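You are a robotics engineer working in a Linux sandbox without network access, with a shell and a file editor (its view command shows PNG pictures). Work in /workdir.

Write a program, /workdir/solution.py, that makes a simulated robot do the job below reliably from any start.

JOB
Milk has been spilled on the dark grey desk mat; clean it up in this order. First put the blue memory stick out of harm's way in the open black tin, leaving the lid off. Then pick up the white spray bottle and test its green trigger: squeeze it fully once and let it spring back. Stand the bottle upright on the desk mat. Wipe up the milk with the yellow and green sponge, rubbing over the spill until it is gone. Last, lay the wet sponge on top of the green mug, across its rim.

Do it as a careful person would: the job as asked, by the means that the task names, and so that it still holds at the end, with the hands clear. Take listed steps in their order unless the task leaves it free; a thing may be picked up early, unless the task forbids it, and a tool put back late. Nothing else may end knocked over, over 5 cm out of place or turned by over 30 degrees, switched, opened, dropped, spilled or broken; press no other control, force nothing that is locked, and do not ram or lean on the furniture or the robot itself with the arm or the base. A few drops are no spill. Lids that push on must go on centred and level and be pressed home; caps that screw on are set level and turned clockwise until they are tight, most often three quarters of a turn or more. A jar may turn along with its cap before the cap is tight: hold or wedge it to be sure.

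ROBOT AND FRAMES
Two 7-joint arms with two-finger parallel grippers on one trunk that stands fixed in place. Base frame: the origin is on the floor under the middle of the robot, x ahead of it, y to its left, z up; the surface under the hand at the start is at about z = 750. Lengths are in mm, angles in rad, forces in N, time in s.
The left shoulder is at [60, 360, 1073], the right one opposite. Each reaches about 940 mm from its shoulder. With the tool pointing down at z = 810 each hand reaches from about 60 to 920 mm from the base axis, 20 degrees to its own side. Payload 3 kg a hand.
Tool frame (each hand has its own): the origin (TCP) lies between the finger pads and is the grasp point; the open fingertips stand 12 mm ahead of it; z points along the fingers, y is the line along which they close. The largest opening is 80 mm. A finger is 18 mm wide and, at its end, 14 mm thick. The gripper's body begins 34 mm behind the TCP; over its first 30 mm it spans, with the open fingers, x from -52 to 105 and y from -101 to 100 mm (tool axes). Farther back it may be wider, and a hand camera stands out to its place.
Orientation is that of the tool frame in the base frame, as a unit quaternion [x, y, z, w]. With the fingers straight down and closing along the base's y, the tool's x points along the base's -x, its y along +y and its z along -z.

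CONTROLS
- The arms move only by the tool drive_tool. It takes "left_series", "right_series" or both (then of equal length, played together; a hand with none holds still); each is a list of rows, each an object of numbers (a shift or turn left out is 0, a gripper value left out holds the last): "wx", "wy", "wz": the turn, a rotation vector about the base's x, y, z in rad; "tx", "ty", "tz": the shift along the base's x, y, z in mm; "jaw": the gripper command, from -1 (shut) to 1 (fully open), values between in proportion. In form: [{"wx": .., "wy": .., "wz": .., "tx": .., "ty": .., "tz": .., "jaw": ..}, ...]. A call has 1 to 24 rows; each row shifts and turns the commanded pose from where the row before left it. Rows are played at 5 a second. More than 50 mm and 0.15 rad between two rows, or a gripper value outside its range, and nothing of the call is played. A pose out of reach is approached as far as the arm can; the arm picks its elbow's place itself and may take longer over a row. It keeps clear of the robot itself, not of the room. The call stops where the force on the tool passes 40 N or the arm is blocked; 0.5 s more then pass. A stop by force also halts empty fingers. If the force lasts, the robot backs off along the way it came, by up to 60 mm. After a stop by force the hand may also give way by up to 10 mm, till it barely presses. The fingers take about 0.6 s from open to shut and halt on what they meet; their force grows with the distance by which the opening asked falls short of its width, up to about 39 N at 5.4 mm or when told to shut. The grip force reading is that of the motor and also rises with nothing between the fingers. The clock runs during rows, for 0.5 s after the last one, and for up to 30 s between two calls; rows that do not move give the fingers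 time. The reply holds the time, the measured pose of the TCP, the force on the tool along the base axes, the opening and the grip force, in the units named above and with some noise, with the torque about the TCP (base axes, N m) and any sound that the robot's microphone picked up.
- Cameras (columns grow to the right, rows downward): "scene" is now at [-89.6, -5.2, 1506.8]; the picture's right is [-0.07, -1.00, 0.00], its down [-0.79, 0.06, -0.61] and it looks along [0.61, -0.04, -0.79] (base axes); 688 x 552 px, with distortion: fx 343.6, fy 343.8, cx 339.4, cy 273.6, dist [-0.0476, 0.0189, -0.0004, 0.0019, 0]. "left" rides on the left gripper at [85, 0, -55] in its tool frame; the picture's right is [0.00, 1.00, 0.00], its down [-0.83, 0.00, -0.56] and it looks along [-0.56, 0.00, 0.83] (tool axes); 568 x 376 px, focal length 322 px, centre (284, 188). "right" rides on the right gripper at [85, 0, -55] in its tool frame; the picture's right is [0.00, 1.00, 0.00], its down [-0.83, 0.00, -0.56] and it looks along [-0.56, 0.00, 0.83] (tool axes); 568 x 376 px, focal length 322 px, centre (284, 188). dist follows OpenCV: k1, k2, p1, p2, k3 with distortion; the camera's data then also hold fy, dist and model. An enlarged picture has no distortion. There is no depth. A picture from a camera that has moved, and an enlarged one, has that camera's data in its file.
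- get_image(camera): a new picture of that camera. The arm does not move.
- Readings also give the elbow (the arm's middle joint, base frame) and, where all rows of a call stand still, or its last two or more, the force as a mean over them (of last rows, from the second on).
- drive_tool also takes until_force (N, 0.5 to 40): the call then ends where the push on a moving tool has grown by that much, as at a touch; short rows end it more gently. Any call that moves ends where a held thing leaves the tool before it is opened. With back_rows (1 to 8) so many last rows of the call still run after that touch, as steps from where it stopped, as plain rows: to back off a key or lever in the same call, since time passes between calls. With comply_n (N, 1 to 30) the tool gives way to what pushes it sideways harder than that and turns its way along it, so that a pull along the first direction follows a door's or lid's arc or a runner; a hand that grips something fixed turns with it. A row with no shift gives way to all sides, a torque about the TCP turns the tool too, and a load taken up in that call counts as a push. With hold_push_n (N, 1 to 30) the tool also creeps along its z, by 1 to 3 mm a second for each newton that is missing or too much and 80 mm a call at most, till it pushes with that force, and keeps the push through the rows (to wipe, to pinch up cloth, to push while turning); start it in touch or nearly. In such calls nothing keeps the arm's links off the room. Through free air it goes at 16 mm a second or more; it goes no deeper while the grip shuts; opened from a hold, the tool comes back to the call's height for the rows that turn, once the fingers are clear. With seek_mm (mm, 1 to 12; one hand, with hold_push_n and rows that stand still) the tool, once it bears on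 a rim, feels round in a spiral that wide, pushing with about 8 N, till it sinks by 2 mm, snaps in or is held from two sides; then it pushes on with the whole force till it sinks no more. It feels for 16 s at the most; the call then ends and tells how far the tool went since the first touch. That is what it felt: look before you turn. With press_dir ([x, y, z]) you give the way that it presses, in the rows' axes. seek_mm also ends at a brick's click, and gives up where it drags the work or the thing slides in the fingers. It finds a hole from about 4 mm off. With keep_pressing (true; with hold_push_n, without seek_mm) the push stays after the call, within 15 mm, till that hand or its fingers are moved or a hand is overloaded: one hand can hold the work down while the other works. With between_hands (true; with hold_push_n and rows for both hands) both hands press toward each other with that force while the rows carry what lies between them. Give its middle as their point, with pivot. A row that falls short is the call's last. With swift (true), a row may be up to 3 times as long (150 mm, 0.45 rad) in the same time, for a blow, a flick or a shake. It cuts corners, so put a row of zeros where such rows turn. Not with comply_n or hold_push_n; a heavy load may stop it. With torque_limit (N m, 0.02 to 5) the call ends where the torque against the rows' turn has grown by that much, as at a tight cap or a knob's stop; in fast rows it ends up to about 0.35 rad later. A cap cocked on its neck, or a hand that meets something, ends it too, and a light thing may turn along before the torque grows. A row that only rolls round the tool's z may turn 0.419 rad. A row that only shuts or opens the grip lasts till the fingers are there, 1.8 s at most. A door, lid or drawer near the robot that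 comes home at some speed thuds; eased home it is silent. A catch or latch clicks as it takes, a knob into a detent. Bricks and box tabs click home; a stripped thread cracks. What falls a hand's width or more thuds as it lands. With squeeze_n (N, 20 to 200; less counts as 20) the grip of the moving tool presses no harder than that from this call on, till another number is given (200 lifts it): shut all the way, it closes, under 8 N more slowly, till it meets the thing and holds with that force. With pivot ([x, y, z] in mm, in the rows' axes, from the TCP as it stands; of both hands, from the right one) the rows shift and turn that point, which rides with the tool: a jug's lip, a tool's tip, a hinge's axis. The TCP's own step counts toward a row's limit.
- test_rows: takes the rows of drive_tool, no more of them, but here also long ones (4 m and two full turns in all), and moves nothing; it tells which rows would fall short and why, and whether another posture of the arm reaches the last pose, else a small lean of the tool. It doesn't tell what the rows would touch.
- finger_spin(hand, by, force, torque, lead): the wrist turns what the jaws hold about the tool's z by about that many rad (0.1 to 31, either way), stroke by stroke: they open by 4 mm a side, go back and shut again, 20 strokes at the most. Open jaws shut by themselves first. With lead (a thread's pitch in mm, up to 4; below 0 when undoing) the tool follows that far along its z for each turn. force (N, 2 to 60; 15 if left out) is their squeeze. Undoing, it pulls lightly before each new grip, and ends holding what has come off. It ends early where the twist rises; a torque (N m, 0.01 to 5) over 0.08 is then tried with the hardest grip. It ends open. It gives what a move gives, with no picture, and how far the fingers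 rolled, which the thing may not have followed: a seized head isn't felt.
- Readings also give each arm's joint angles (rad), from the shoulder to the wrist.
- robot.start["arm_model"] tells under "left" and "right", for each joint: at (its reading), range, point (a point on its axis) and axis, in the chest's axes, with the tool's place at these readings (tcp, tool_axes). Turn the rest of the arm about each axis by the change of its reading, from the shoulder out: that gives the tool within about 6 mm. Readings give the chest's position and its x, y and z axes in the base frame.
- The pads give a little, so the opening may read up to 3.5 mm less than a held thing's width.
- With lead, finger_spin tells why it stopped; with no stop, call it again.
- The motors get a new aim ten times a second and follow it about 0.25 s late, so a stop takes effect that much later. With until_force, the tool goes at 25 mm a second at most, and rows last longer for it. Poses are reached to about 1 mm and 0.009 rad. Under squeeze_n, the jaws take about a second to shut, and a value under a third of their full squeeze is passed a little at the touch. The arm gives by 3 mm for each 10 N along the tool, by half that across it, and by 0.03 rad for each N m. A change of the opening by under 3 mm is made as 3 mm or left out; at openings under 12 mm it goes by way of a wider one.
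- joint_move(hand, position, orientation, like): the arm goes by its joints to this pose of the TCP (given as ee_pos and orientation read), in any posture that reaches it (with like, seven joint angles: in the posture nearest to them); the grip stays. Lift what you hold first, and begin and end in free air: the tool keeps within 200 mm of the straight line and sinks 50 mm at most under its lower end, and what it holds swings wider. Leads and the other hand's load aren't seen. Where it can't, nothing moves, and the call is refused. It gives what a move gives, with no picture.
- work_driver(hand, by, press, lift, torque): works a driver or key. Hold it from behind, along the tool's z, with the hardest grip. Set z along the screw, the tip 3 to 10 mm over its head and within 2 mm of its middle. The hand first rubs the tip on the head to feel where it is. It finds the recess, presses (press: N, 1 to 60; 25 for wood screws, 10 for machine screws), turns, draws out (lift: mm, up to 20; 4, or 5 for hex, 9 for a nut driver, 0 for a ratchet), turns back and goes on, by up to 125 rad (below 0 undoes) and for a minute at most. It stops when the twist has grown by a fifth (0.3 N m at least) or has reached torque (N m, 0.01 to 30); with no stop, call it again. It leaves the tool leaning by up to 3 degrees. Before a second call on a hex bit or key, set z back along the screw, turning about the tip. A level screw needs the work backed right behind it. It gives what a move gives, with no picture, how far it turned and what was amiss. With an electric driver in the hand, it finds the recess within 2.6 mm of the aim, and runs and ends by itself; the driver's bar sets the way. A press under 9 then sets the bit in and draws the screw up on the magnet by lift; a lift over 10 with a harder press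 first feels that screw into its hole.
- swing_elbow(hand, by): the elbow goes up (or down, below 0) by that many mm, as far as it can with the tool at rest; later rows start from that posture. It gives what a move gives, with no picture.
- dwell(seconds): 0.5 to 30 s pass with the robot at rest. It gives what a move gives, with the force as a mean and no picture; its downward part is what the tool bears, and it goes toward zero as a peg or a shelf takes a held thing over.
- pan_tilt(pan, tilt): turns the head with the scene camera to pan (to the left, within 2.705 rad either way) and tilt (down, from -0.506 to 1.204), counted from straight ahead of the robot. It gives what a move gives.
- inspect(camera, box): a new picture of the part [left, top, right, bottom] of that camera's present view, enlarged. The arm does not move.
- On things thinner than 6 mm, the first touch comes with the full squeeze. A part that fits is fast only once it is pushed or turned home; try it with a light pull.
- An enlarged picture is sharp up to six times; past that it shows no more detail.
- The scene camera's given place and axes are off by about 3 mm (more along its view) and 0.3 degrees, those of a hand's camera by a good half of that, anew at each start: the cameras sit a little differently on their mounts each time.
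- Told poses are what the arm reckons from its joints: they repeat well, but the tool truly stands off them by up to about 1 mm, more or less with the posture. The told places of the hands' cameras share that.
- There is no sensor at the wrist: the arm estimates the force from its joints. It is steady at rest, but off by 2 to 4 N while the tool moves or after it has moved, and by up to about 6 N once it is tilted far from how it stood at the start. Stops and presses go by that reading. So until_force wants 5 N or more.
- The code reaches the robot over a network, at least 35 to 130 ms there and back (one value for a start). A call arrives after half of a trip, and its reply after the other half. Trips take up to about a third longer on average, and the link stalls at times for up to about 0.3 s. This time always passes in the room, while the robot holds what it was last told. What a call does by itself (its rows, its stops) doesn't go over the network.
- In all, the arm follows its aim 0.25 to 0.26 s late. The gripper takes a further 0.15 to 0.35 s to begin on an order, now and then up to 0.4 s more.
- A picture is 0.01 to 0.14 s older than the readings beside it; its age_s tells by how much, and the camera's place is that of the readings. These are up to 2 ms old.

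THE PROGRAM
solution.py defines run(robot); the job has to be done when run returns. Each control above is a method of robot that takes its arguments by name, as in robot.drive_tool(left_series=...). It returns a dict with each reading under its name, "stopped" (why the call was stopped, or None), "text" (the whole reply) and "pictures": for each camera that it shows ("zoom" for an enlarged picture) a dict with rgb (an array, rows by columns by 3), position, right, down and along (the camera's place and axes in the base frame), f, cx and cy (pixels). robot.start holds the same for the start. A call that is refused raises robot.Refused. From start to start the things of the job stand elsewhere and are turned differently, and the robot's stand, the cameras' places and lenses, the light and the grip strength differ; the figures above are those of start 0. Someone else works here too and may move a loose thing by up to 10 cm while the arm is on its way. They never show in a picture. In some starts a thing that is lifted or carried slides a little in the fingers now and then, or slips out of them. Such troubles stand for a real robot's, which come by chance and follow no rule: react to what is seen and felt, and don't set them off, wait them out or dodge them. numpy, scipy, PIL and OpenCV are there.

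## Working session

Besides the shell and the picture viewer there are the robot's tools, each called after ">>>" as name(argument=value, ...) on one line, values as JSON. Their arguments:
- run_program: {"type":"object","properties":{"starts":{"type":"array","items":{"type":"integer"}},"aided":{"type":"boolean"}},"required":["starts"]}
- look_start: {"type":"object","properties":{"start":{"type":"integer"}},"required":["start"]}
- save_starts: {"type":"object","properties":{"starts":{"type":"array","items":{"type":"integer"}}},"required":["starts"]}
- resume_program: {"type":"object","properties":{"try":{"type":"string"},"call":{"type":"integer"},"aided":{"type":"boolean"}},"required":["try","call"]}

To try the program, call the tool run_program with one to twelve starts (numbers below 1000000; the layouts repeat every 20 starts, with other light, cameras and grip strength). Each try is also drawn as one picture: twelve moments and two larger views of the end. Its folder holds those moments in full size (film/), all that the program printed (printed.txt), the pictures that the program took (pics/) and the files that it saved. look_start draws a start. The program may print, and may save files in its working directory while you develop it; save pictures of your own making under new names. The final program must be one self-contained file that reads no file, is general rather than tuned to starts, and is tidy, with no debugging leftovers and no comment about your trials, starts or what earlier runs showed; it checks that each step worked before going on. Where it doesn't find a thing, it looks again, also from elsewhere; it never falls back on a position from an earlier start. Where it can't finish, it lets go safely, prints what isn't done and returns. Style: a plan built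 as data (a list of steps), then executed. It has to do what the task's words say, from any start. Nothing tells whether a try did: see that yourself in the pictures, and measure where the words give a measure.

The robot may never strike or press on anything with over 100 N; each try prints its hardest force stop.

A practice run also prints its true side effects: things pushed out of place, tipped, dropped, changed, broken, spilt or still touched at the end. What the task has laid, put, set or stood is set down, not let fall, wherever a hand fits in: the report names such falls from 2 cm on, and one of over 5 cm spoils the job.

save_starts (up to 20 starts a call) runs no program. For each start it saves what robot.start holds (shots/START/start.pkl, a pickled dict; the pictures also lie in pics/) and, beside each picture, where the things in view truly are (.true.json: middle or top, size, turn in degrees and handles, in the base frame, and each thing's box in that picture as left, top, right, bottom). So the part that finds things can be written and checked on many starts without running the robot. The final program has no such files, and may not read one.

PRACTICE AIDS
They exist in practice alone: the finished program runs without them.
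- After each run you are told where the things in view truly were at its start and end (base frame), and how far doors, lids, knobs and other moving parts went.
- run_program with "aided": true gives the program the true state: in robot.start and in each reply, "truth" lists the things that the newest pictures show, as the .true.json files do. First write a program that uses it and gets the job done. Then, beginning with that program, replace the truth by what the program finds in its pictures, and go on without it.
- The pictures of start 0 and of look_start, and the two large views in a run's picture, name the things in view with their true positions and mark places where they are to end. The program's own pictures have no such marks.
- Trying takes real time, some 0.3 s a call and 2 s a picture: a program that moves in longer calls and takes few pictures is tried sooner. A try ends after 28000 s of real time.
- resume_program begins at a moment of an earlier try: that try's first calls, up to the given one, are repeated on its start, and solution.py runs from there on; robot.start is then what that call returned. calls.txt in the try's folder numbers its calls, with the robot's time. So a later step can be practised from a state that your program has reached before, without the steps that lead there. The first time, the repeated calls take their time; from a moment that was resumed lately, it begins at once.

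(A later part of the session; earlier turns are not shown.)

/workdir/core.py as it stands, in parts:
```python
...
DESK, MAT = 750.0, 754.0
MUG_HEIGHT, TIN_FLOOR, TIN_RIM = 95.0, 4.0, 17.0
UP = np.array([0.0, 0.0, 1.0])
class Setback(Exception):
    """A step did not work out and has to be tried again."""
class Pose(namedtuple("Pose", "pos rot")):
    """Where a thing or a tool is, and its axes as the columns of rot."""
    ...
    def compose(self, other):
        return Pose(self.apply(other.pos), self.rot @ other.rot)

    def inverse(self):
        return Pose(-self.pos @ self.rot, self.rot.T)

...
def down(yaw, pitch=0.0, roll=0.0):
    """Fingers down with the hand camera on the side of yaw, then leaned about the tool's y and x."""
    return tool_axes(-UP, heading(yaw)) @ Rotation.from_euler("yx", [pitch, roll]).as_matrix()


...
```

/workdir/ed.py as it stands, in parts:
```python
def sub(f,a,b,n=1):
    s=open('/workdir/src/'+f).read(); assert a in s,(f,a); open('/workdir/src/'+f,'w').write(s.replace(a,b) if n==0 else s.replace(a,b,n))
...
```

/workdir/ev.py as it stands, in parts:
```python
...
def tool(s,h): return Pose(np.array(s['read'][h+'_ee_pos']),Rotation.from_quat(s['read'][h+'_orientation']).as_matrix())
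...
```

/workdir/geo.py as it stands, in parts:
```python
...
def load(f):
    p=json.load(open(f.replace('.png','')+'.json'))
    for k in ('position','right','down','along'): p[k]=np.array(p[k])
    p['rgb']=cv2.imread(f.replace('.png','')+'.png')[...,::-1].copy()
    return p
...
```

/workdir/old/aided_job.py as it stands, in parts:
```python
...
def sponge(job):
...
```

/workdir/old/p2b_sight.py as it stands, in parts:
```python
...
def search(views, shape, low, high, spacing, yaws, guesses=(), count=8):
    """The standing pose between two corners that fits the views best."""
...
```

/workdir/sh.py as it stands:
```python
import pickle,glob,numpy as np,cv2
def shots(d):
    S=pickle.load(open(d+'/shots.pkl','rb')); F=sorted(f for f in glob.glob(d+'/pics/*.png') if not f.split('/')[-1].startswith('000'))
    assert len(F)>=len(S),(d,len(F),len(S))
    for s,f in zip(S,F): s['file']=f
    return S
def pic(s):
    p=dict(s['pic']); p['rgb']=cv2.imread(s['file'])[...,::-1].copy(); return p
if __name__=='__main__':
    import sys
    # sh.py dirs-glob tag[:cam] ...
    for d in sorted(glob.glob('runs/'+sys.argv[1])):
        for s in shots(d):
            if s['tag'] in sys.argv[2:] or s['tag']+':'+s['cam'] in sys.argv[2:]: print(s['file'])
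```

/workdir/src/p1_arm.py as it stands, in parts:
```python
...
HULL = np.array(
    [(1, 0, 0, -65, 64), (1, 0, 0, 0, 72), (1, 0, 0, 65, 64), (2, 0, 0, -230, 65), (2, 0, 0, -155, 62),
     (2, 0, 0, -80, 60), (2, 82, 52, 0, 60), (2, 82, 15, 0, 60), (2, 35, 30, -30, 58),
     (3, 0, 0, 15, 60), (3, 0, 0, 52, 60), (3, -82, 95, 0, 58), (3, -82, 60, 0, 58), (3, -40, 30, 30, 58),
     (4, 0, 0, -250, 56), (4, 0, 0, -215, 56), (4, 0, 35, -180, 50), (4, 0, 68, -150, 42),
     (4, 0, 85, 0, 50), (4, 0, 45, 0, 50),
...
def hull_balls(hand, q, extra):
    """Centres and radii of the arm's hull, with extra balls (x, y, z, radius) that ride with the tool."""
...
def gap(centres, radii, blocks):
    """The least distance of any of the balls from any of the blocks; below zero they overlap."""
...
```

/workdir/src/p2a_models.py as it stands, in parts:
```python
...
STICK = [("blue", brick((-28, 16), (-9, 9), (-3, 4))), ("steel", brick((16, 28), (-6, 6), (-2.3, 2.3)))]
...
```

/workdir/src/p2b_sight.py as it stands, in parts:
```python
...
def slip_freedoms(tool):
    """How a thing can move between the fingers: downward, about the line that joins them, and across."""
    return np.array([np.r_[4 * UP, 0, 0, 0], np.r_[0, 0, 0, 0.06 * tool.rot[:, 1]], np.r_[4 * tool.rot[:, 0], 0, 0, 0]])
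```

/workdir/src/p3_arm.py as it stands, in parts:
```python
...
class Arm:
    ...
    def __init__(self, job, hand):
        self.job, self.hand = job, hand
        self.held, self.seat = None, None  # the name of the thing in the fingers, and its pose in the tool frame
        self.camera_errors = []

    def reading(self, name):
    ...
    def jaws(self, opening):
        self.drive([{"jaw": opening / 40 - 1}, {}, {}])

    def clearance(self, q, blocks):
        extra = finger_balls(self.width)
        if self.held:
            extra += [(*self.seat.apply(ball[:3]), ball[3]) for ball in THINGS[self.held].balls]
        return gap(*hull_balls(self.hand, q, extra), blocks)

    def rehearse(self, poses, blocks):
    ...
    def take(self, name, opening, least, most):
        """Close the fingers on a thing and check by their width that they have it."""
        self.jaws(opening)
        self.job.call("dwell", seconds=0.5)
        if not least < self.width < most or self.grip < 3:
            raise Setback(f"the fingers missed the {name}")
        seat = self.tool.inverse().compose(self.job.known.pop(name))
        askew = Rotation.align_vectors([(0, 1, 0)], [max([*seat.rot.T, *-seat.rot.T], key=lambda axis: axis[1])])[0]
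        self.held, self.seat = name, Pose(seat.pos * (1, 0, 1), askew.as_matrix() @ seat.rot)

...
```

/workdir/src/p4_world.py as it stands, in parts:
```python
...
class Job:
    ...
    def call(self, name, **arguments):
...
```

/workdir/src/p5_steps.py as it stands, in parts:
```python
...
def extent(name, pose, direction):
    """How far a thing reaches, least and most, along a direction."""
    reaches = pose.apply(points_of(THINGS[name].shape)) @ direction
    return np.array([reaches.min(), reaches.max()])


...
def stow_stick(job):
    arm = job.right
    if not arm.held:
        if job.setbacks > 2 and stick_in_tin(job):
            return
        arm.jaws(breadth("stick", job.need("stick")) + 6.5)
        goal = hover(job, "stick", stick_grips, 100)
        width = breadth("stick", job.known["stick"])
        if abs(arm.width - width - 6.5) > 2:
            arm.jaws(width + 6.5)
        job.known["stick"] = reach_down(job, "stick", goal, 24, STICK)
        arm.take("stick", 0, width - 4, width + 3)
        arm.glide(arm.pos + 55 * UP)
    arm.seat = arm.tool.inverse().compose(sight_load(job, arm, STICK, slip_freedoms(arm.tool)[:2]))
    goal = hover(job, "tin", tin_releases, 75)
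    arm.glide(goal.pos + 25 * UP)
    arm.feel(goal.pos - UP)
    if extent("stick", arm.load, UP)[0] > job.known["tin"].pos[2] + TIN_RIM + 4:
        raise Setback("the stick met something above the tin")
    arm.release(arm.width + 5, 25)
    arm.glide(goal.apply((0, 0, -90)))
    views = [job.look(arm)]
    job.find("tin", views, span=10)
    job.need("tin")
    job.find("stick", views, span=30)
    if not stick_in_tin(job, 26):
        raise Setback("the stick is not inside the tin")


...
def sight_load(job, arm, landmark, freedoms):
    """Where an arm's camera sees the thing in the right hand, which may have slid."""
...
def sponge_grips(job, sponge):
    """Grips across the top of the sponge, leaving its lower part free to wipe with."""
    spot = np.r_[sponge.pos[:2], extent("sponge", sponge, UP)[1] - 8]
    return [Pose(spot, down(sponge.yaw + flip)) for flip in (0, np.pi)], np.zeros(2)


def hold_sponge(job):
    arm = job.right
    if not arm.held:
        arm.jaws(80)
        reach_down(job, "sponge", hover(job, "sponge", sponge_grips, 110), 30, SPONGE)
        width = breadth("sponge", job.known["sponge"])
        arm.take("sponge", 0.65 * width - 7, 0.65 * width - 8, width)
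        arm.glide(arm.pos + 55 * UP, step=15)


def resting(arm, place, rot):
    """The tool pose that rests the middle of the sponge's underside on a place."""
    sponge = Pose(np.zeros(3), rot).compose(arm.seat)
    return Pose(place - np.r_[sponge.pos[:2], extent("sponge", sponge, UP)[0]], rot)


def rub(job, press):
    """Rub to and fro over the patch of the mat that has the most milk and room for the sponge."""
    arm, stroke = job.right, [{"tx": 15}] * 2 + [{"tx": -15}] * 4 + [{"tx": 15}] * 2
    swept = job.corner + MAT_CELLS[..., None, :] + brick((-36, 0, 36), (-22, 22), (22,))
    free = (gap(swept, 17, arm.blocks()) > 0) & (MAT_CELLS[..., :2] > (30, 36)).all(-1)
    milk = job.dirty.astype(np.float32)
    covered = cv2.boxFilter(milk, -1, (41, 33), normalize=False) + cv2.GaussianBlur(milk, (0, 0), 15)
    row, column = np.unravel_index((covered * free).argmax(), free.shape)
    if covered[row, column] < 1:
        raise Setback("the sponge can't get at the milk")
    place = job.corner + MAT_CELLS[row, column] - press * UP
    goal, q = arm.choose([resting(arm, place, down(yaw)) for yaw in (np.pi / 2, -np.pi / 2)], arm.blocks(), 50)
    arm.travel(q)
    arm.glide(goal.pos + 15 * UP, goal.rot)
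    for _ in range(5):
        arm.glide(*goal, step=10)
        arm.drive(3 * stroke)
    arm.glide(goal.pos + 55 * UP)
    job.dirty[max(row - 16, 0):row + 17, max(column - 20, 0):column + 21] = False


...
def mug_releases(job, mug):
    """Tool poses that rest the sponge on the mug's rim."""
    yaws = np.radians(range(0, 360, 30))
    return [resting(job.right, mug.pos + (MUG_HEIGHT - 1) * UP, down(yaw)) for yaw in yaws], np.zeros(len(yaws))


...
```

```bash
cd /workdir && cat src/p2a_models.py src/p2b_sight.py
```

```text
# ---------------------------------------------------------------- what the things look like

def brick(x, y, z):
    return np.array(list(product(x, y, z)), float)


def ring(z, half_x, half_y=None, power=1.0):
    """A level outline: an ellipse, or with a power under one a rounded rectangle."""
    angle = np.linspace(0, 2 * np.pi, 16, endpoint=False)
    c, s = np.cos(angle), np.sin(angle)
    return np.c_[half_x * np.sign(c) * abs(c) ** power, (half_y or half_x) * np.sign(s) * abs(s) ** power, 0 * c + z]


def rounded(z, half_x, half_y, radius):
    angle = np.radians([a + b for a in (0, 90, 180, 270) for b in (1, 30, 60, 89)])
    c, s = np.cos(angle), np.sin(angle)
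    return np.c_[np.sign(c) * (half_x - radius) + radius * c, np.sign(s) * (half_y - radius) + radius * s, 0 * c + z]


def slab(profile, half_y):
    return np.array([(x, y, z) for x, z in profile for y in (-half_y, half_y)], float)


def both_fingers(parts, opening):
    return [(colour, (points + (0, opening / 2, 0)) * (1, side, 1)) for colour, points in parts for side in (-1, 1)]


def placed(shape, pose):
    return [(colour, pose.apply(points)) for colour, points in shape]


def points_of(shape):
    return np.vstack([points for _, points in shape])


# A shape is a list of convex parts (colour, corner points). The stick and the sponge have their origin in
# their middle, the others in their foot; x points to the plug, the nozzle or the handle.
STICK = [("blue", brick((-28, 16), (-9, 9), (-3, 4))), ("steel", brick((16, 28), (-6, 6), (-2.3, 2.3)))]
SPONGE = [("yellow", np.r_[rounded(-16, 45, 30, 6), rounded(8, 45, 30, 6)]),
          ("green", np.r_[rounded(8, 45, 30, 6), rounded(16, 45, 30, 6)])]
TIN = [("wood", rounded(0, 59, 41.5, 22)), ("black", np.r_[rounded(0, 45, 27.5, 11), rounded(17, 47, 29.5, 12)])]
MUG = [("green", np.r_[ring(2, 37), ring(95, 39)]), ("grey", ring(95, 38)),
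       ("green", slab([(38, 73), (38, 82), (68, 78), (62, 71)], 6)),
       ("green", slab([(68, 78), (62, 71), (64, 42), (77, 55), (70, 34)], 6)),
       ("green", slab([(64, 42), (70, 34), (38, 20), (38, 29)], 6))]
NECK = [("white", np.r_[ring(180, 14), ring(209, 14)]), ("trim", np.r_[ring(209, 17), ring(228, 17)]),
        ("green", np.r_[ring(228, 11), ring(238, 11)])]
NOZZLE = [("trim", brick((44, 56.5), (-7.7, 7.7), (253, 267.5)))]
TRIGGER = [("trim", slab([(31, 245), (40, 247), (46, 221), (39, 219)], 7)),
           ("trim", slab([(39, 219), (46, 221), (44, 201), (38, 201)], 7))]
BOTTLE = NECK + NOZZLE + TRIGGER + [
    ("label", np.r_[ring(4, 52, 28, 0.75), ring(95, 53, 29, 0.75)]),
    ("white", np.r_[ring(95, 53, 29, 0.75), ring(118, 50, 27, 0.8), ring(180, 14)]),
    ("white", slab([(-39, 230), (-35, 228), (-18, 239), (-18, 266), (-27, 265), (-33, 257)], 11.5)),
    ("white", slab([(-18, 239), (0, 239), (44, 248), (44, 267), (41, 270), (-18, 266)], 11.5))]
# The mat's front right corner, with the bare desk along it and the red bar of the mat's logo.
CORNER = [("wood", brick((-11, 200), (-30, 0), (0,))), ("wood", brick((-11, 0), (0, 300), (0,))),
          ("mat", brick((0, 200), (0, 25), (0, 4))), ("mat", brick((0, 20), (25, 300), (0, 4))),
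          ("red", brick((25, 50), (39, 47), (4,)))]
# In the tool frame: a finger with room to spare, and the side of its tip that faces the hand camera.
FINGER = [("", brick((-10, 10), (0, 15), (-9, 12))),
          ("", np.r_[brick((-10, 10), (3, 17), (-6,)), brick((-12, 12), (8, 30), (-36,))])]
FINGERTIP = [("dark", brick((9,), (0.3, 9.7), (-6.8, 8))), ("light", brick((9,), (9.7, 14.3), (-6.8, 8)))]
BALL = np.r_[ring(0, 1), ring(0.7, 0.7), ring(-0.7, 0.7), [UP, -UP]]

# What stays where it is, as boxes (lowest and highest corner) measured from the mat's front right corner.
ROOM = {"wall": ((16, -900, 0), (900, -464, 2000)), "shelf": ((408, -305, 0), (900, 1300, 910)),
        "monitor": ((415, -520, 1005), (900, 1300, 1400)), "speaker": ((506, -470, 0), (900, -296, 1100)),
        "cable": ((283, -264, 750), (401, -238, 880)), "hub": ((243, -286, 750), (365, -222, 776)),
        "mouse": ((98, 121, 750), (226, 205, 795)), "keyboard": ((195, 244, 750), (380, 800, 788))}


# ---------------------------------------------------------------- seeing

def colour_evidence(levels):
    """For each colour a map of how much each pixel speaks for it (1 is a clear yes) or against it."""
    def all_of(*terms):
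        return np.clip(np.min(terms, 0), -1, 1)

    def ramp(*knots):
        return np.interp(light, *zip(*knots)).astype(np.float32)

    r, g, b = cv2.split(levels)
    light = (r + g + b) / 3
    # The desk's wood is the warmest large surface, which tells the camera's colour cast.
    cast = np.clip(np.percentile((r - b) * (abs(light - 4.85) < 0.55), 92) - 0.38, -0.12, 0.15)
    r, b = r - cast / 2, b + cast / 2
    warm, lush = r - b, g - (r + b) / 2
    glare = ramp((5.2, 0), (5.45, 0.13))
    green = all_of((lush - 0.13) / 0.08, (g - r - 0.07) / 0.08, (g - b) / 0.08)
    yellow = all_of((lush - 0.2) / 0.08, (light - 3.3) / 0.3, (g - b - 0.3) / 0.1, (r - g + 0.15) / 0.08)
    sponge = np.maximum(green, yellow)
    wood = all_of((warm + glare - 0.2) / 0.1, (light - 3.7) / 0.25, -sponge, (0.6 - r + g) / 0.1)
    red = all_of((r - g - 0.5) / 0.15, (b - g + 0.15) / 0.1)
    grey = all_of((0.27 - glare - warm) / 0.1, (warm + 0.35) / 0.1, -green)
    white = all_of(grey, ramp((3.5, -1), (4.0, -0.1), (4.5, 0.1), (4.9, 1)))
    pure, span = all_of((-warm - 0.6) / 0.2, (b - g - 0.3) / 0.1, (b - g - (g - r) / 2) / 0.1), np.ones((15, 15))
    blue = np.maximum(cv2.morphologyEx(pure, cv2.MORPH_CLOSE, span), all_of(cv2.dilate(pure, span), (b - g - 0.1) / 0.1))
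    dark = all_of((cv2.GaussianBlur(light, (0, 0), 10) - light) / 0.2)
    return {"green": green, "trim": 3 * green, "yellow": yellow, "wood": wood,  "mat": -wood, "red": 4 * red,
            "grey": np.maximum(white, np.minimum(sponge, -0.3)), "white": white, "label": np.maximum(white, sponge),
            "blue": blue, "steel": all_of(-wood, -blue, np.maximum(0, light - 3.9) / 0.4), "dark": dark, "light": -dark,
            "black": all_of(-wood, -sponge, np.maximum(0, 4.9 - light) / 0.3) - 8 * np.maximum(red, 0)}


def summed(image, mask):
    """The sum of an image over a mask, and the size of the mask."""
    mask = mask.view(np.uint8)
    return cv2.countNonZero(mask) * np.array([cv2.mean(image, mask)[0], 1])


class View:
    """A picture with its camera, and with what stands in the way in it."""

    def __init__(self, picture, trust):
        self.eye, self.focus, self.trust = np.array(picture["position"]), picture["f"], trust
        self.axes = np.array([picture["right"], picture["down"], picture["along"]])
        self.centre = np.array([picture["cx"], picture["cy"]]) - 0.5
        levels = np.log(cv2.GaussianBlur(picture["rgb"].astype(np.float32), (0, 0), 0.7) + 8)
        self.light, self.evidence = levels.mean(2), colour_evidence(levels)
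        steps = [abs(np.roll(levels, -1, axis) - levels).max(2) for axis in (0, 1)]
        self.edges = [cv2.GaussianBlur(np.tanh(10 * step), (0, 0), 1.0) for step in steps]
        self.hidden_from = np.full_like(self.light, 1e5)

    def project(self, points):
        """The pixels of points, and their depths."""
        local = (points - self.eye) @ self.axes.T
        depth = np.maximum(local[..., 2], 5)
        return self.centre + self.focus * local[..., :2] / depth[..., None], depth

    def outlines(self, parts):
        """Colour, outline in sixteenths of a pixel and distance of each part, from back to front."""
        found = []
        for colour, points in parts:
            pixels, depth = self.project(points)
            distance = np.inf if colour == "wood" else np.linalg.norm(points.mean(0) - self.eye)
            if depth.min() > 5:
                found.append((colour, cv2.convexHull((16 * pixels).astype(np.int32)), distance))
        return sorted(found, key=lambda part: -part[2])

    def behind(self, parts):
        """The same view with these parts standing in the way."""
        view, cover = copy(self), np.full_like(self.light, 1e5)
        for _, outline, distance in self.outlines(parts):
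            cv2.fillConvexPoly(cover, outline, distance, shift=4)
        view.hidden_from = np.minimum(self.hidden_from, cv2.erode(cover, np.ones((5, 5))))
        return view

    def sample(self, image, points):
        """What an image shows at a table of points; zero where they are out of sight."""
        pixels = self.project(points)[0].astype(np.float32)
        seen = cv2.remap(self.hidden_from, pixels, None, cv2.INTER_NEAREST) > np.linalg.norm(points - self.eye, axis=-1)
        return cv2.remap(image, pixels, None, cv2.INTER_LINEAR) * seen

    def rate(self, parts):
        """How parts fit the picture: colour evidence and area in sight, edge evidence and length in sight."""
        outlines = self.outlines(parts)
        corners = np.vstack([outline[:, 0] for _, outline, _ in outlines] or [(-99, -99)]) // 16
        low, high = (np.clip(end, 0, self.light.shape[::-1]) for end in (corners.min(0) - 1, corners.max(0) + 3))
        if (low >= high).any():
            return np.zeros(4)
        window, colours = np.s_[low[1]:high[1], low[0]:high[0]], sorted({part[0] for part in outlines})
        labels = np.zeros((high - low)[::-1], np.uint8)
        for colour, outline, _ in outlines:
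            cv2.fillConvexPoly(labels, outline - 16 * low, colours.index(colour) + 1, shift=4)
        middle = points_of(parts).mean(0)
        seen = self.hidden_from[window] > np.linalg.norm(middle - self.eye)
        colour_fit = sum(summed(self.evidence[colour][window], (labels == number + 1) & seen)
                         for number, colour in enumerate(colours))
        if "wood" in colours:
            labels[labels == colours.index("wood") + 1] = 0
        edge_fit = sum(summed(self.edges[axis][window], (np.roll(labels, -1, axis) != labels) & seen) for axis in (0, 1))
        pixel = self.project(middle)[1] / self.focus
        return np.r_[colour_fit * pixel ** 2, edge_fit * pixel]


def merit(views, shape, pose):
    parts = placed(shape, pose)
    colour, _, edge, length = sum(view.trust * view.rate(parts) for view in views)
    return colour + 10 * edge - 3 * length


def match(views, shape, pose):
    """The mean evidence for a shape at a pose, and how many square mm of it are in sight."""
    colour, area = sum(view.rate(placed(shape, pose)) for view in views)[:2]
    return colour / max(area, 1), area


def refine(views, shape, pose, freedoms, pivot=None, effort=40):
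    """The pose near a given one that fits the views best. Freedoms are steps (shift, turn) that it may take."""
    def shifted(amounts):
        return pose.moved(amounts @ freedoms, pose.pos if pivot is None else pivot)

    simplex = np.r_[np.zeros((1, len(freedoms))), np.eye(len(freedoms))]
    options = dict(initial_simplex=simplex, maxfev=effort * len(freedoms), xatol=0.02, fatol=np.inf)
    return shifted(minimize(lambda amounts: -merit(views, shape, shifted(amounts)), simplex[0],
                            method="Nelder-Mead", options=options).x)


def best_fit(views, shape, poses, freedoms, pivot=None):
    """The best pose that refining any of several guesses leads to."""
    for keep, effort, scale in ((3, 8, 1), (1, 25, 0.5), (1, 40, 0.25)):
        poses = [refine(views, shape, pose, scale * freedoms, pivot, effort) for pose in poses]
        poses = sorted(poses, key=lambda pose: -merit(views, shape, pose))[:keep]
    return poses[0]


def level_grid(low, high, spacing):
    return brick(*(np.arange(low[i], high[i] + 1, spacing) for i in (0, 1)), low[2:])


def guesses(views, shape, grid, spacing, yaws, count=8):
    """Poses on a grid of places whose parts fall on the right colours, unlike one another."""
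    votes = np.zeros((len(yaws), len(grid)))
    for (colour, points), (turn, yaw) in product(shape, enumerate(yaws)):
        probes, middle = points[np.linspace(0, len(points) - 1, 7).astype(int)], points.mean(0)
        if colour != "wood":
            probes = middle + 0.6 * (np.r_[probes, [middle]] - middle)
        table = grid[:, None] + level((0, 0, 0), yaw).apply(probes)
        weight = np.prod(np.sort(np.ptp(points, axis=0))[1:]) ** 0.5
        votes[turn] += weight * sum(view.sample(view.evidence[colour], table).mean(1) for view in views)
    poses = []
    for _ in range(count):
        turn, cell = np.unravel_index(votes.argmax(), votes.shape)
        poses.append(level(grid[cell], yaws[turn]))
        close = np.linalg.norm(grid - grid[cell], axis=1) < 3.5 * spacing
        votes[np.ix_(abs(wrapped(yaws - yaws[turn])) < 0.7, close)] = -np.inf
    return poses


def level_freedoms(step):
    return np.diag([step, step, 0, 0, 0, 0.2])[[0, 1, 5]]


def slip_freedoms(tool):
    """How a thing can move between the fingers: downward, about the line that joins them, and across."""
    return np.array([np.r_[4 * UP, 0, 0, 0], np.r_[0, 0, 0, 0.06 * tool.rot[:, 1]], np.r_[4 * tool.rot[:, 0], 0, 0, 0]])
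```

```bash
cd /workdir && cat src/p1_arm.py; cat ev.py lg.sh build.sh
```

```text
# ---------------------------------------------------------------- the arms' geometry

SHOULDER = np.array([60.0, -360.0, 1073.0])
MIRROR = np.array([1.0, -1.0, 1.0, 1.0])
LINKS = [(0, 0, 0), (0, 0, -1), (0, 316, 1), (82.5, 0, 1), (-82.5, 384, -1), (0, 0, 1), (88, 0, 1)]
SENSE = np.array([1.0, 1, 1, -1, 1, -1, 1])
ZERO = np.array([0, 0, 0, 0, 0, np.pi, np.pi])
FLANGE_TO_TCP = 207.0
LOW = np.array([-2.862, -1.728, -2.862, 0.105, -2.862, -0.576, -3.648])
HIGH = np.array([2.862, 1.728, 2.862, 3.037, 2.862, 3.124, 2.077])

# The hull of the right arm as balls (link, x, y, z, radius); link 6 is the tool frame.
HULL = np.array(
    [(1, 0, 0, -65, 64), (1, 0, 0, 0, 72), (1, 0, 0, 65, 64), (2, 0, 0, -230, 65), (2, 0, 0, -155, 62),
     (2, 0, 0, -80, 60), (2, 82, 52, 0, 60), (2, 82, 15, 0, 60), (2, 35, 30, -30, 58),
     (3, 0, 0, 15, 60), (3, 0, 0, 52, 60), (3, -82, 95, 0, 58), (3, -82, 60, 0, 58), (3, -40, 30, 30, 58),
     (4, 0, 0, -250, 56), (4, 0, 0, -215, 56), (4, 0, 35, -180, 50), (4, 0, 68, -150, 42),
     (4, 0, 85, 0, 50), (4, 0, 45, 0, 50),
     (5, 0, 0, 0, 50), (5, 45, 0, 5, 50), (5, 88, -15, 0, 48), (5, 88, 40, 0, 48),
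     (6, 0, 0, -128, 47), (6, 0, -55, -122, 32), (6, 0, 55, -122, 32), (6, 85, 0, -57, 22),
     (6, 55, 0, -85, 18), (6, -36, 0, -52, 18), (6, 0, -88, -46, 14), (6, 0, 88, -46, 14)]
    + [(4, x, y, z, 29) for x in (-14, 14) for y, z in ((92, -118), (98, -85), (100, -50))]
    + [(6, 0, y, z, 31) for y in (-72, -36, 0, 36, 72) for z in (-64, -95)], float)


def link_frames(hand, q):
    """The seven link frames, the last being the tool's, for any array of joint angles."""
    angle = np.asarray(q, float) * SENSE + ZERO
    frame = np.eye(4)
    frame[:3, 3] = SHOULDER
    frames = []
    for i, (a, d, twist) in enumerate(LINKS):
        c, s, flat = np.cos(angle[..., i]), np.sin(angle[..., i]), 1 - abs(twist)
        step = np.zeros(c.shape + (4, 4))
        step[..., :3, 0] = np.stack([c, s * flat, s * twist], -1)
        step[..., :3, 1] = np.stack([-s, c * flat, c * twist], -1)
        step[..., 2], step[..., 3] = (0, -twist, flat, 0), (a, -d * twist, d * flat, 1)
        frame = frame @ step
        frames.append(frame)
    frame[..., :3, 3] += FLANGE_TO_TCP * frame[..., :3, 2]
    frames = np.stack(frames, -3)
    return frames * np.outer(MIRROR, MIRROR) if hand == "left" else frames


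def finger_balls(opening):
    return [(0, side * (opening / 2 + out), z, r) for side in (-1, 1) for out, z, r in ((7, 1, 12), (15, -20, 13))]


def hull_balls(hand, q, extra):
    """Centres and radii of the arm's hull, with extra balls (x, y, z, radius) that ride with the tool."""
    table = np.vstack([HULL] + [np.r_[6, ball] for ball in extra])
    local = np.c_[table[:, 1:4], np.ones(len(table))]
    if hand == "left":
        local[:len(HULL)] *= MIRROR
    frames = link_frames(hand, q)[..., table[:, 0].astype(int), :3, :]
    return np.einsum("...ij,...j->...i", frames, local), table[:, 4]


def block(centre, size, yaw=0.0, rounding=0.0):
    """An obstacle: an upright box whose upright edges may be rounded."""
    return (*centre, size[0] / 2 - rounding, size[1] / 2 - rounding, size[2] / 2, yaw, rounding)


def gap(centres, radii, blocks):
    """The least distance of any of the balls from any of the blocks; below zero they overlap."""
    least = np.inf
    for x, y, z, half_x, half_y, half_z, yaw, rounding in blocks:
        dx, dy, c, s = centres[..., 0] - x, centres[..., 1] - y, np.cos(yaw), np.sin(yaw)
        a, b = abs(c * dx + s * dy) - half_x, abs(c * dy - s * dx) - half_y
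        side = np.hypot(np.maximum(a, 0), np.maximum(b, 0)) + np.minimum(np.maximum(a, b), 0) - rounding
        over = abs(centres[..., 2] - z) - half_z
        distance = np.hypot(np.maximum(side, 0), np.maximum(over, 0)) + np.minimum(np.maximum(side, over), 0)
        least = np.minimum(least, (distance - radii).min(-1))
    return least


def reach(hand, q, pos, rot, rounds=3, frozen=()):
    """Joint angles for a tool pose by the least motion from q, as drive_tool finds them, and whether it is reached."""
    q = np.array(q, float)
    sense = SENSE * (-1 if hand == "left" else 1)
    sense[list(frozen)] = 0
    for left in range(rounds, -1, -1):
        frames = link_frames(hand, q)
        tool = frames[..., 6, :3, :]
        twist = np.cross(tool[..., :3], np.broadcast_to(rot, tool[..., :3].shape), axis=-2).sum(-1) / 2
        error = np.concatenate([(pos - tool[..., 3]) / 300, twist], -1)
        if left:
            axes = frames[..., :3, 2] * sense[:, None]
            jacobian = np.concatenate([np.cross(axes, tool[..., None, :, 3] - frames[..., :3, 3]) / 300, axes], -1)
            square = np.swapaxes(jacobian, -1, -2) @ jacobian + 1e-4 * np.eye(6)
            step = (jacobian @ np.linalg.solve(square, error[..., None]))[..., 0]
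            q += step / np.maximum(1, abs(step).max(-1, keepdims=True) / 0.4)
    there = ((tool[..., :3] * rot).sum((-1, -2)) > 2.9) & (np.linalg.norm(error, axis=-1) < 0.005)
    return q, there & (q > LOW + 0.1).all(-1) & (q < HIGH - 0.1).all(-1)


def postures(hand, pos, rot, swivels):
    """Joint angles for each tool pose, with the upper arm turned to the swivel that goes with it."""
    own = pos * (MIRROR[:3] if hand == "left" else 1) - SHOULDER
    q = np.tile([0, 0.3, 0, 2.0, 0, 0.85, 0], (len(pos), 1))
    q[:, 2] = swivels
    q[:, 0] = np.arctan2(own[:, 1], own[:, 0]) - 0.9 * swivels
    turn = np.swapaxes(link_frames(hand, q)[:, 6, :3, :3], 1, 2) @ rot
    roll = np.arctan2(turn[:, 1, 0] - turn[:, 0, 1], turn[:, 0, 0] + turn[:, 1, 1])
    q[:, 6] = -roll if hand == "left" else roll
    q, _ = reach(hand, q, pos, rot, 14, frozen=[2])
    middle = (LOW[6] + HIGH[6]) / 2
    q[:, 6] = wrapped(q[:, 6] - middle) + middle
    return reach(hand, q, pos, rot, 0)


def route(start, goal, clearance, scale, toll, random, margin=35.0):
    """Waypoints from start to goal that keep clear, by refining random detours. None if there is no way.

    scale is a sizeable step in each coordinate; toll rates points that are clear but unwelcome."""
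    def rate(vias, samples):
        knots = np.concatenate([np.tile(start, (len(vias), 1, 1)), vias, np.tile(goal, (len(vias), 1, 1))], 1)
        share = np.linspace(0, 1, samples)[:, None]
        path = (knots[:, :-1, None] * (1 - share) + knots[:, 1:, None] * share).reshape(len(vias), -1, len(start))
        room = clearance(path)
        length = np.linalg.norm(np.diff(knots, axis=1) / scale, axis=-1).sum(1)
        crowding = np.maximum(0, margin - room) ** 2 / 100 + np.maximum(0, needed + 2 - room) * 3
        return length + (crowding + toll(path)).mean(1), room.min(1)

    needed = min(0.6 * margin, clearance(start) - 5, clearance(goal) - 5)
    straight = start + np.outer([1 / 3, 2 / 3], goal - start)
    if rate(straight[None], 20)[1][0] >= min(margin, clearance(start) - 2, clearance(goal) - 2):
        return [goal]
    for boldness in (0.5, 1.0, 1.5, 2.0):
        best, spread = straight[None], boldness * np.array([scale, scale])
        for _ in range(14):
            tried = np.concatenate([best, best[random.integers(len(best), size=90)]
                                    + spread * random.normal(size=(90, *straight.shape))])
            best, spread = tried[np.argsort(rate(tried, 10)[0])[:8]], spread * 0.8
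        safe = rate(best, 40)[1] >= needed
        if safe.any():
            return [*best[safe.argmax()], goal]
    return None



def legs(start, way, longest):
    """Waypoints with more put in between, so that no coordinate changes by more than longest on one leg."""
    return [a + share * (b - a) for a, b in zip([start, *way], way)
            for share in np.linspace(0, 1, int((abs(b - a) / longest).max()) + 2)[1:]]
import sys,time; sys.path.insert(0,'/workdir')
exec(open('/workdir/core.py').read())
from sh import *
np.set_printoptions(precision=1,suppress=True,linewidth=170)
def tool(s,h): return Pose(np.array(s['read'][h+'_ee_pos']),Rotation.from_quat(s['read'][h+'_orientation']).as_matrix())
class FakeRobot:
    class Refused(Exception): pass
    def __init__(s,shot): s.start=dict(shot['read'])
def jobof(s):
    j=Job(FakeRobot(s)); j.corner=s.get('mycorner'); j.known={k:Pose(*v) for k,v in s.get('known',{}).items()}
    j.right.held=s.get('held'); j.right.seat=s.get('seat') and Pose(*s['seat']); j.right.camera_errors=list(s.get('cal',[]))
    return j
def view(s,at_load=False):
    j=jobof(s); p=pic(s); v=View(p,1 if s['cam']=='scene' else 2.5); v.rgb=p['rgb']
    if s['cam']=='right' and j.right.camera_errors: v.eye-=j.right.tool.rot@np.median(j.right.camera_errors,0)
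    if s['cam']=='left' and s.get('lcal'): v.eye-=j.left.tool.rot@np.median(s['lcal'],0)
    if s['cam']=='scene': v.eye-=s.get('herr',0)
    return v.behind(j.left.parts()+j.right.parts(with_load=not at_load))
def draw(v,parts,k=1,im=None,col=(255,0,255),mask=True):
    if im is None:
        im=v.rgb.copy()
        if mask: im[v.hidden_from<1e4]=im[v.hidden_from<1e4]*0.6+(60,0,0)
        im=cv2.resize(im,None,fx=k,fy=k,interpolation=cv2.INTER_CUBIC)
    for c,o,d in v.outlines(parts): cv2.polylines(im,[((o+8)*k-8).astype(np.int32)],True,col,1,cv2.LINE_AA,4)
    return im
def evim(v,c,k=1):
    e=np.clip(v.evidence[c],-1,1); return cv2.resize(np.dstack([(e*127+128).astype(np.uint8)]*3),None,fx=k,fy=k,interpolation=cv2.INTER_NEAREST)
def mont(ims,cols,f='viz/a.png',sc=1):
    H=max(i.shape[0] for i in ims);W=max(i.shape[1] for i in ims); rows=-(-len(ims)//cols)
    M=np.zeros((rows*H,cols*W,3),np.uint8)
    for k,i in enumerate(ims): M[k//cols*H:k//cols*H+i.shape[0],k%cols*W:k%cols*W+i.shape[1]]=i
    cv2.imwrite(f,cv2.resize(M[...,::-1],None,fx=sc,fy=sc,interpolation=cv2.INTER_AREA))
OLD=sorted(glob.glob('runs/014_*')+glob.glob('runs/013_start[1256]')+glob.glob('runs/011_start0'))
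def get(S,tag,cam='right'):
    return [s for s in S if s['tag']==tag and s['cam']==cam]
def tp(s,n): return level(*s['truth'][n])
#!/bin/bash
# usage: lg.sh runprefix pattern
for d in /workdir/runs/$1_start*; do echo "== $(basename $d)"; grep -E "$2" $d/log.txt | cut -c1-${3:-200}; done
#!/bin/bash
cd /workdir; cat src/p0_head.py src/p1_arm.py src/p2a_models.py src/p2b_sight.py src/p3_arm.py src/p4_world.py src/p5_steps.py > core.py
if [ "$1" = final ]; then cp core.py solution.py; else cat core.py src/dev_tail.py > solution.py; fi
python -c "import solution" && wc -l core.py
```

```bash
cd /workdir && ls runs | tr '\n' ' '; ls runs/019_start26; grep -l -i -E "slip|someone|moved" runs/*/*.txt | head -30; python - <<'E'
import pickle
S=pickle.load(open('runs/019_start26/shots.pkl','rb'))
for s in S:
    if 90<=s['n']<=118: print(s['n'],s['cam'],s['read']['right_gripper_width'],s['read']['right_grasp_force'])
E
grep -h "take" runs/01[79]*/log.txt | awk '{print $3,$4,$5}' | sort | uniq -c | sort -k2,2 -k3,3n | awk '{printf "%s:%s/%s(%s) ", $2,$3,$4,$1}'
```

```text
002_start1 003_start0 004_start0 005_start0 006_start0 007_start0 008_start0 009_start0 010_start0 011_start0 011_start1 012_start14 013_start1 013_start2 013_start3 013_start4 013_start5 013_start6 014_start10 014_start13 014_start3 014_start4 014_start7 014_start9 015_start8 016_start11 016_start12 016_start15 016_start8 017_start13 017_start16 017_start17 017_start18 017_start19 017_start20 017_start21 017_start22 017_start23 017_start9 018_start16 019_start24 019_start25 019_start26 019_start27 019_start29 019_start30 019_start34 019_start36 019_start37 019_start43 calls.txt
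film
film.png
log.txt
pics
printed.txt
shots.pkl
solution.py
runs/011_start0/printed.txt
runs/011_start1/printed.txt
runs/013_start1/printed.txt
runs/013_start2/printed.txt
runs/013_start3/printed.txt
runs/013_start4/printed.txt
runs/013_start5/printed.txt
runs/013_start6/printed.txt
runs/014_start10/log.txt
runs/014_start13/log.txt
runs/014_start3/log.txt
runs/014_start4/log.txt
runs/014_start7/log.txt
runs/014_start9/log.txt
runs/015_start8/log.txt
runs/016_start12/log.txt
runs/016_start8/log.txt
runs/017_start13/log.txt
runs/017_start16/log.txt
runs/017_start16/printed.txt
runs/017_start17/log.txt
runs/017_start18/log.txt
runs/017_start19/log.txt
runs/017_start21/log.txt
runs/017_start22/log.txt
runs/017_start23/log.txt
runs/017_start9/log.txt
runs/019_start24/log.txt
runs/019_start26/log.txt
runs/019_start29/log.txt
90 right 79.9 0.0
92 scene 79.9 0.1
96 right 79.9 0.0
103 right 38.3 7.2
105 scene 38.3 7.4
107 right 38.4 7.3
109 scene 38.4 7.6
111 right 38.3 7.6
113 scene 38.3 7.8
115 right 38.3 7.0
117 scene 38.3 7.5
bottle:23.9/23.8(1) bottle:23.9/39.3(1) bottle:23.9/42.9(1) bottle:23.9/43.9(1) bottle:24.0/22.9(1) bottle:24.0/24.8(1) bottle:24.0/25.0(1) bottle:24.0/25.9(1) bottle:24.0/35.3(1) bottle:24.0/35.6(1) bottle:24.1/19.8(1) bottle:24.1/20.9(1) bottle:24.1/22.0(1) bottle:24.1/23.0(1) bottle:24.1/24.2(1) bottle:24.1/30.1(1) bottle:24.1/33.5(1) bottle:24.1/35.2(1) bottle:24.1/39.3(1) sponge:30.6/11.9(1) sponge:33.3/10.3(1) sponge:33.7/10.0(1) sponge:33.7/9.4(1) sponge:33.7/9.9(2) sponge:33.9/10.2(1) sponge:34.0/9.9(1) sponge:34.3/9.8(1) sponge:34.4/9.6(1) sponge:34.4/9.8(1) sponge:34.4/9.9(1) sponge:34.5/9.3(1) sponge:34.6/9.2(1) sponge:34.8/8.9(1) sponge:34.8/9.4(1) sponge:35.2/9.1(1) sponge:35.2/9.6(1) sponge:35.3/9.2(1) stick:16.7/44.2(1) stick:16.8/42.6(1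) stick:16.9/29.1(1) stick:16.9/35.9(1) stick:17.0/33.7(1) stick:17.0/39.2(1) stick:17.1/22.3(1) stick:17.1/23.7(1) stick:17.1/23.9(1) stick:17.1/24.0(1) stick:17.1/34.7(1) stick:17.1/38.9(1) stick:17.2/30.2(1) stick:17.2/35.1(1) stick:17.3/22.9(1) stick:17.3/24.0(1) stick:17.3/25.1(1) stick:17.4/20.3(1) stick:17.4/21.4(1) stick:17.4/26.2(1) 
```

```bash
cd /workdir && grep -h -E "SETBACK" runs/01[4-9]*/log.txt | cut -c5- | sort | uniq -c | sort -rn; grep -E "slipped|slid" runs/*/log.txt runs/*/printed.txt | cut -c1-200 | head -20; grep -E "load " runs/01[79]*/log.txt | cut -c6-170 | awk '{print}' | sed -n 1,200p | python3 -c "
import sys,re
import numpy as np
for l in sys.stdin:
    m=re.search(r'shift \[(.*?)\] turn \[(.*?)\]',l)
    if m:
        a=np.array(m.group(1).split(),float); b=np.array(m.group(2).split(),float)
        if np.linalg.norm(a)>3.5: print(l.strip())
"
```

```text
     13 SETBACK there is no room for the hand
     13 SETBACK the tin is not to be seen
      7 SETBACK the mug is not to be seen
      6 SETBACK joint_move was refused: it found no way there; nothing moved
      1 SETBACK the stick in the tin is not to be seen
      1 SETBACK the sponge is not to be seen
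      1 SETBACK the fingers missed the sponge
      1 SETBACK the bottle slid in the fingers
runs/016_start12/log.txt: 58 SETBACK the bottle slid in the fingers
runs/003_start0/printed.txt:{'stopped': None, 'text': 'every row is in reach', 'every row is in reach': '', 'truth': [{'name': 'memory stick', 'centre': [648.0, -717.0, 754.0], 'size': [18.0, 8.0, 56.
017_start13/log.txt: 65 load left bottle ev 1.22 2673 shift [ 3.4 -0.1  2.6] turn [ 0.  -1.1 -0. ] err [2.5 1.3 2.3] 0.5 head [-1.2 -0.   2.3]
017_start13/log.txt: 74 load left bottle ev 1.18 2203 shift [-7.1 -0.1  1.7] turn [-0.   1.3  0. ] err [-3.3  1.3  0.8] -0.5 head [1.6 0.1 0.8]
017_start17/log.txt:101 load right stick ev 0.84 916 shift [  6.1   0.  -12.4] turn [-0.   2.9  0. ] err [  7.8  -0.2 -13. ] 0.0 head
017_start17/log.txt:186 load left bottle ev 1.06 2199 shift [-6. -0.  0.] turn [-0.   1.4 -0. ] err [-3.9  0.   0.4] -0.0 head [1.9 0.4 0.3]
017_start19/log.txt: 65 load left bottle ev 1.45 2678 shift [ 0.4 -0.1  4.2] turn [ 0.  -0.8 -0. ] err [1.  0.4 3. ] -0.0 head [-1.9 -1.8  3. ]
017_start19/log.txt: 74 load left bottle ev 1.31 2206 shift [-6.8 -0.1  3.3] turn [-0.   0.8  0. ] err [-2.2  0.2  2.2] 0.0 head [ 0.9 -1.1  2.2]
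017_start21/log.txt: 32 load right stick ev 0.95 909 shift [ 1.8  6.6 -6. ] turn [ 4.5 -1.2 -0. ] err [ 0.9  7.2 -6.6] -2.0 head
017_start21/log.txt: 66 load left bottle ev 1.23 2673 shift [ 5.  -0.   0.5] turn [-0. -1. -0.] err [5.2 1.5 1.1] -0.1 head [ 1.3 -0.3  1.1]
017_start22/log.txt: 66 load left bottle ev 1.39 2678 shift [ 3.4  0.1 -1.7] turn [ 0.  -0.6  0. ] err [ 3.7 -0.2 -1.6] 0.3 head [ 1.4  0.3 -1.6]
017_start22/log.txt: 75 load left bottle ev 1.25 2191 shift [ 3.9  0.1 -1.8] turn [ 0.  -0.7  0. ] err [ 4.2 -0.1 -2. ] 0.3 head [ 1.6  0.4 -2. ]
017_start23/log.txt: 35 load right stick ev 0.97 906 shift [ 1.4  5.2 -4.8] turn [ 3.4 -0.9  0. ] err [ 1.4  5.5 -5.3] -0.9 head
017_start23/log.txt: 67 load left bottle ev 1.11 2674 shift [ 3.6 -0.   0.8] turn [-0.  -1.1  0. ] err [ 3.9 -0.8  0.7] -0.2 head [-0.7  0.5  0.7]
017_start9/log.txt: 69 load left bottle ev 1.13 2674 shift [3.7 0.1 0.6] turn [ 0.  -0.8  0. ] err [ 3.4 -0.3  1.6] 0.2 head [-0.4  0.6  1.5]
019_start25/log.txt: 69 load left bottle ev 1.34 2673 shift [3.5 0.  2.6] turn [ 0.  -1.2 -0. ] err [2.9 0.2 3. ] 0.1 head [-1.7 -0.2  3. ]
019_start27/log.txt: 71 load left bottle ev 1.03 2677 shift [ 4.7 -0.  -1.4] turn [-0.  -0.7 -0. ] err [ 3.6  0.6 -0.8] -0.1 head [ 0.6 -1.2 -0.8]
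019_start27/log.txt: 80 load left bottle ev 1.02 2186 shift [ 5.7 -0.  -1.7] turn [-0.  -0.9 -0. ] err [ 4.   1.  -0.5] -0.1 head [ 0.5 -0.8 -0.5]
019_start29/log.txt: 33 load right stick ev 0.95 959 shift [ 2.1  7.6 -9.5] turn [11.4 -3.1 -0. ] err [ 2.5 10.5 -9.9] -2.3 head
019_start29/log.txt: 80 load left bottle ev 0.95 2200 shift [-5.9  0.   3. ] turn [ 0.   0.5 -0. ] err [-2.4 -0.6  2.5] -0.2 head [-1.3 -0.1  2.5]
019_start36/log.txt: 79 load left bottle ev 1.07 2187 shift [ 3.4 -0.  -0.9] turn [-0.  -0.3  0. ] err [ 3.5 -0.4 -0.5] -0.3 head [ 2.1 -0.4 -0.5]
019_start37/log.txt: 70 load left bottle ev 1.01 2663 shift [ 2.  -0.   4.3] turn [ 0.  -0.8 -0. ] err [ 2.7 -0.6  2.9] -0.0 head [-0.1 -1.1  2.9]
019_start37/log.txt: 79 load left bottle ev 0.94 2201 shift [-0.2  0.   3.5] turn [-0.  -0.4  0. ] err [ 2.2 -0.8  2. ] -0.1 head [-0.3 -0.4  2. ]
```

```bash
cd /workdir && cat ed.py && python - <<'E'
from ed import *
sub('p3_arm.py','''        self.held, self.seat = None, None  # the name of the thing in the fingers, and its pose in the tool frame
''','''        self.held, self.seat = None, None  # the name of the thing in the fingers, and its pose in the tool frame
        self.lean = None  # how the tool leaned when it took that thing
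''')
sub('p3_arm.py','''        self.jaws(opening)
        self.job.call("dwell", seconds=0.5)
        if not least < self.width < most or self.grip < 3:
            raise Setback(f"the fingers missed the {name}")
''','''        before = min(self.width, 80)
        self.jaws(opening)
        self.job.call("dwell", seconds=0.5)
        if not least < self.width < most or self.grip < 3:
            self.jaws(before)
            raise Setback(f"the fingers missed the {name}")
        self.lean = down(self.tool.yaw).T @ self.tool.rot
''')
sub('p5_steps.py','''    arm.seat = arm.tool.inverse().compose(sight_load(job, arm, STICK, slip_freedoms(arm.tool)[:2]))
''','')
sub('p5_steps.py','''    spot = np.r_[sponge.pos[:2], extent("sponge", sponge, UP)[1] - 8]
    return [Pose(spot, down(sponge.yaw + flip)) for flip in (0, np.pi)], np.zeros(2)
''','''    spot = np.r_[sponge.pos[:2], extent("sponge", sponge, UP)[1] - 8]
    ways = list(product((0, np.pi), np.radians([0, -15, 15, -30, 30, -45, 45])))
    poses = [Pose(spot, down(sponge.yaw + flip, pitch)) for flip, pitch in ways]
    return poses, np.array([100 * abs(pitch) for _, pitch in ways])
''')
sub('p5_steps.py','''0.65 * width - 7, 0.65 * width - 8, width)''','''0.65 * width - 7, 0.3 * width, width)''')
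sub('p5_steps.py','''def resting(arm, place, rot):
    """The tool pose that rests the middle of the sponge's underside on a place."""
    sponge''','''def resting(arm, place, yaw):
    """The tool pose that rests the middle of the sponge's underside on a place."""
    rot = down(yaw) @ arm.lean
    sponge''')
sub('p5_steps.py','''resting(arm, place, down(yaw))''','''resting(arm, place, yaw)''')
sub('p5_steps.py','''(MUG_HEIGHT - 1) * UP, down(yaw))''','''(MUG_HEIGHT - 1) * UP, yaw)''')
E
grep -n "lean" src/p5_steps.py; ./build.sh
```

```text
def sub(f,a,b,n=1):
    s=open('/workdir/src/'+f).read(); assert a in s,(f,a); open('/workdir/src/'+f,'w').write(s.replace(a,b) if n==0 else s.replace(a,b,n))
def between(f,a,b,new):
    s=open('/workdir/src/'+f).read(); i=s.index(a); j=len(s) if b is None else s.index(b,i); open('/workdir/src/'+f,'w').write(s[:i]+new+s[j:])
285:    rot = down(yaw) @ arm.lean
1249 core.py
```

```bash
cd /workdir && python - <<'E'
from ed import *
sub('p3_arm.py','''        return gap(*hull_balls(self.hand, q, extra), blocks)
''','''        centres, radii = hull_balls(self.hand, q, extra)
        over_desk = (centres[..., 2] - radii)[..., :len(HULL)].min(-1) - MAT
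        return np.minimum(gap(centres, radii, blocks), over_desk)
''')
sub('p5_steps.py','np.radians([0, -15, 15, -30, 30, -45, 45])','np.radians([0, -15, 15, 30])')
E
./build.sh
```

```text
1251 core.py
```

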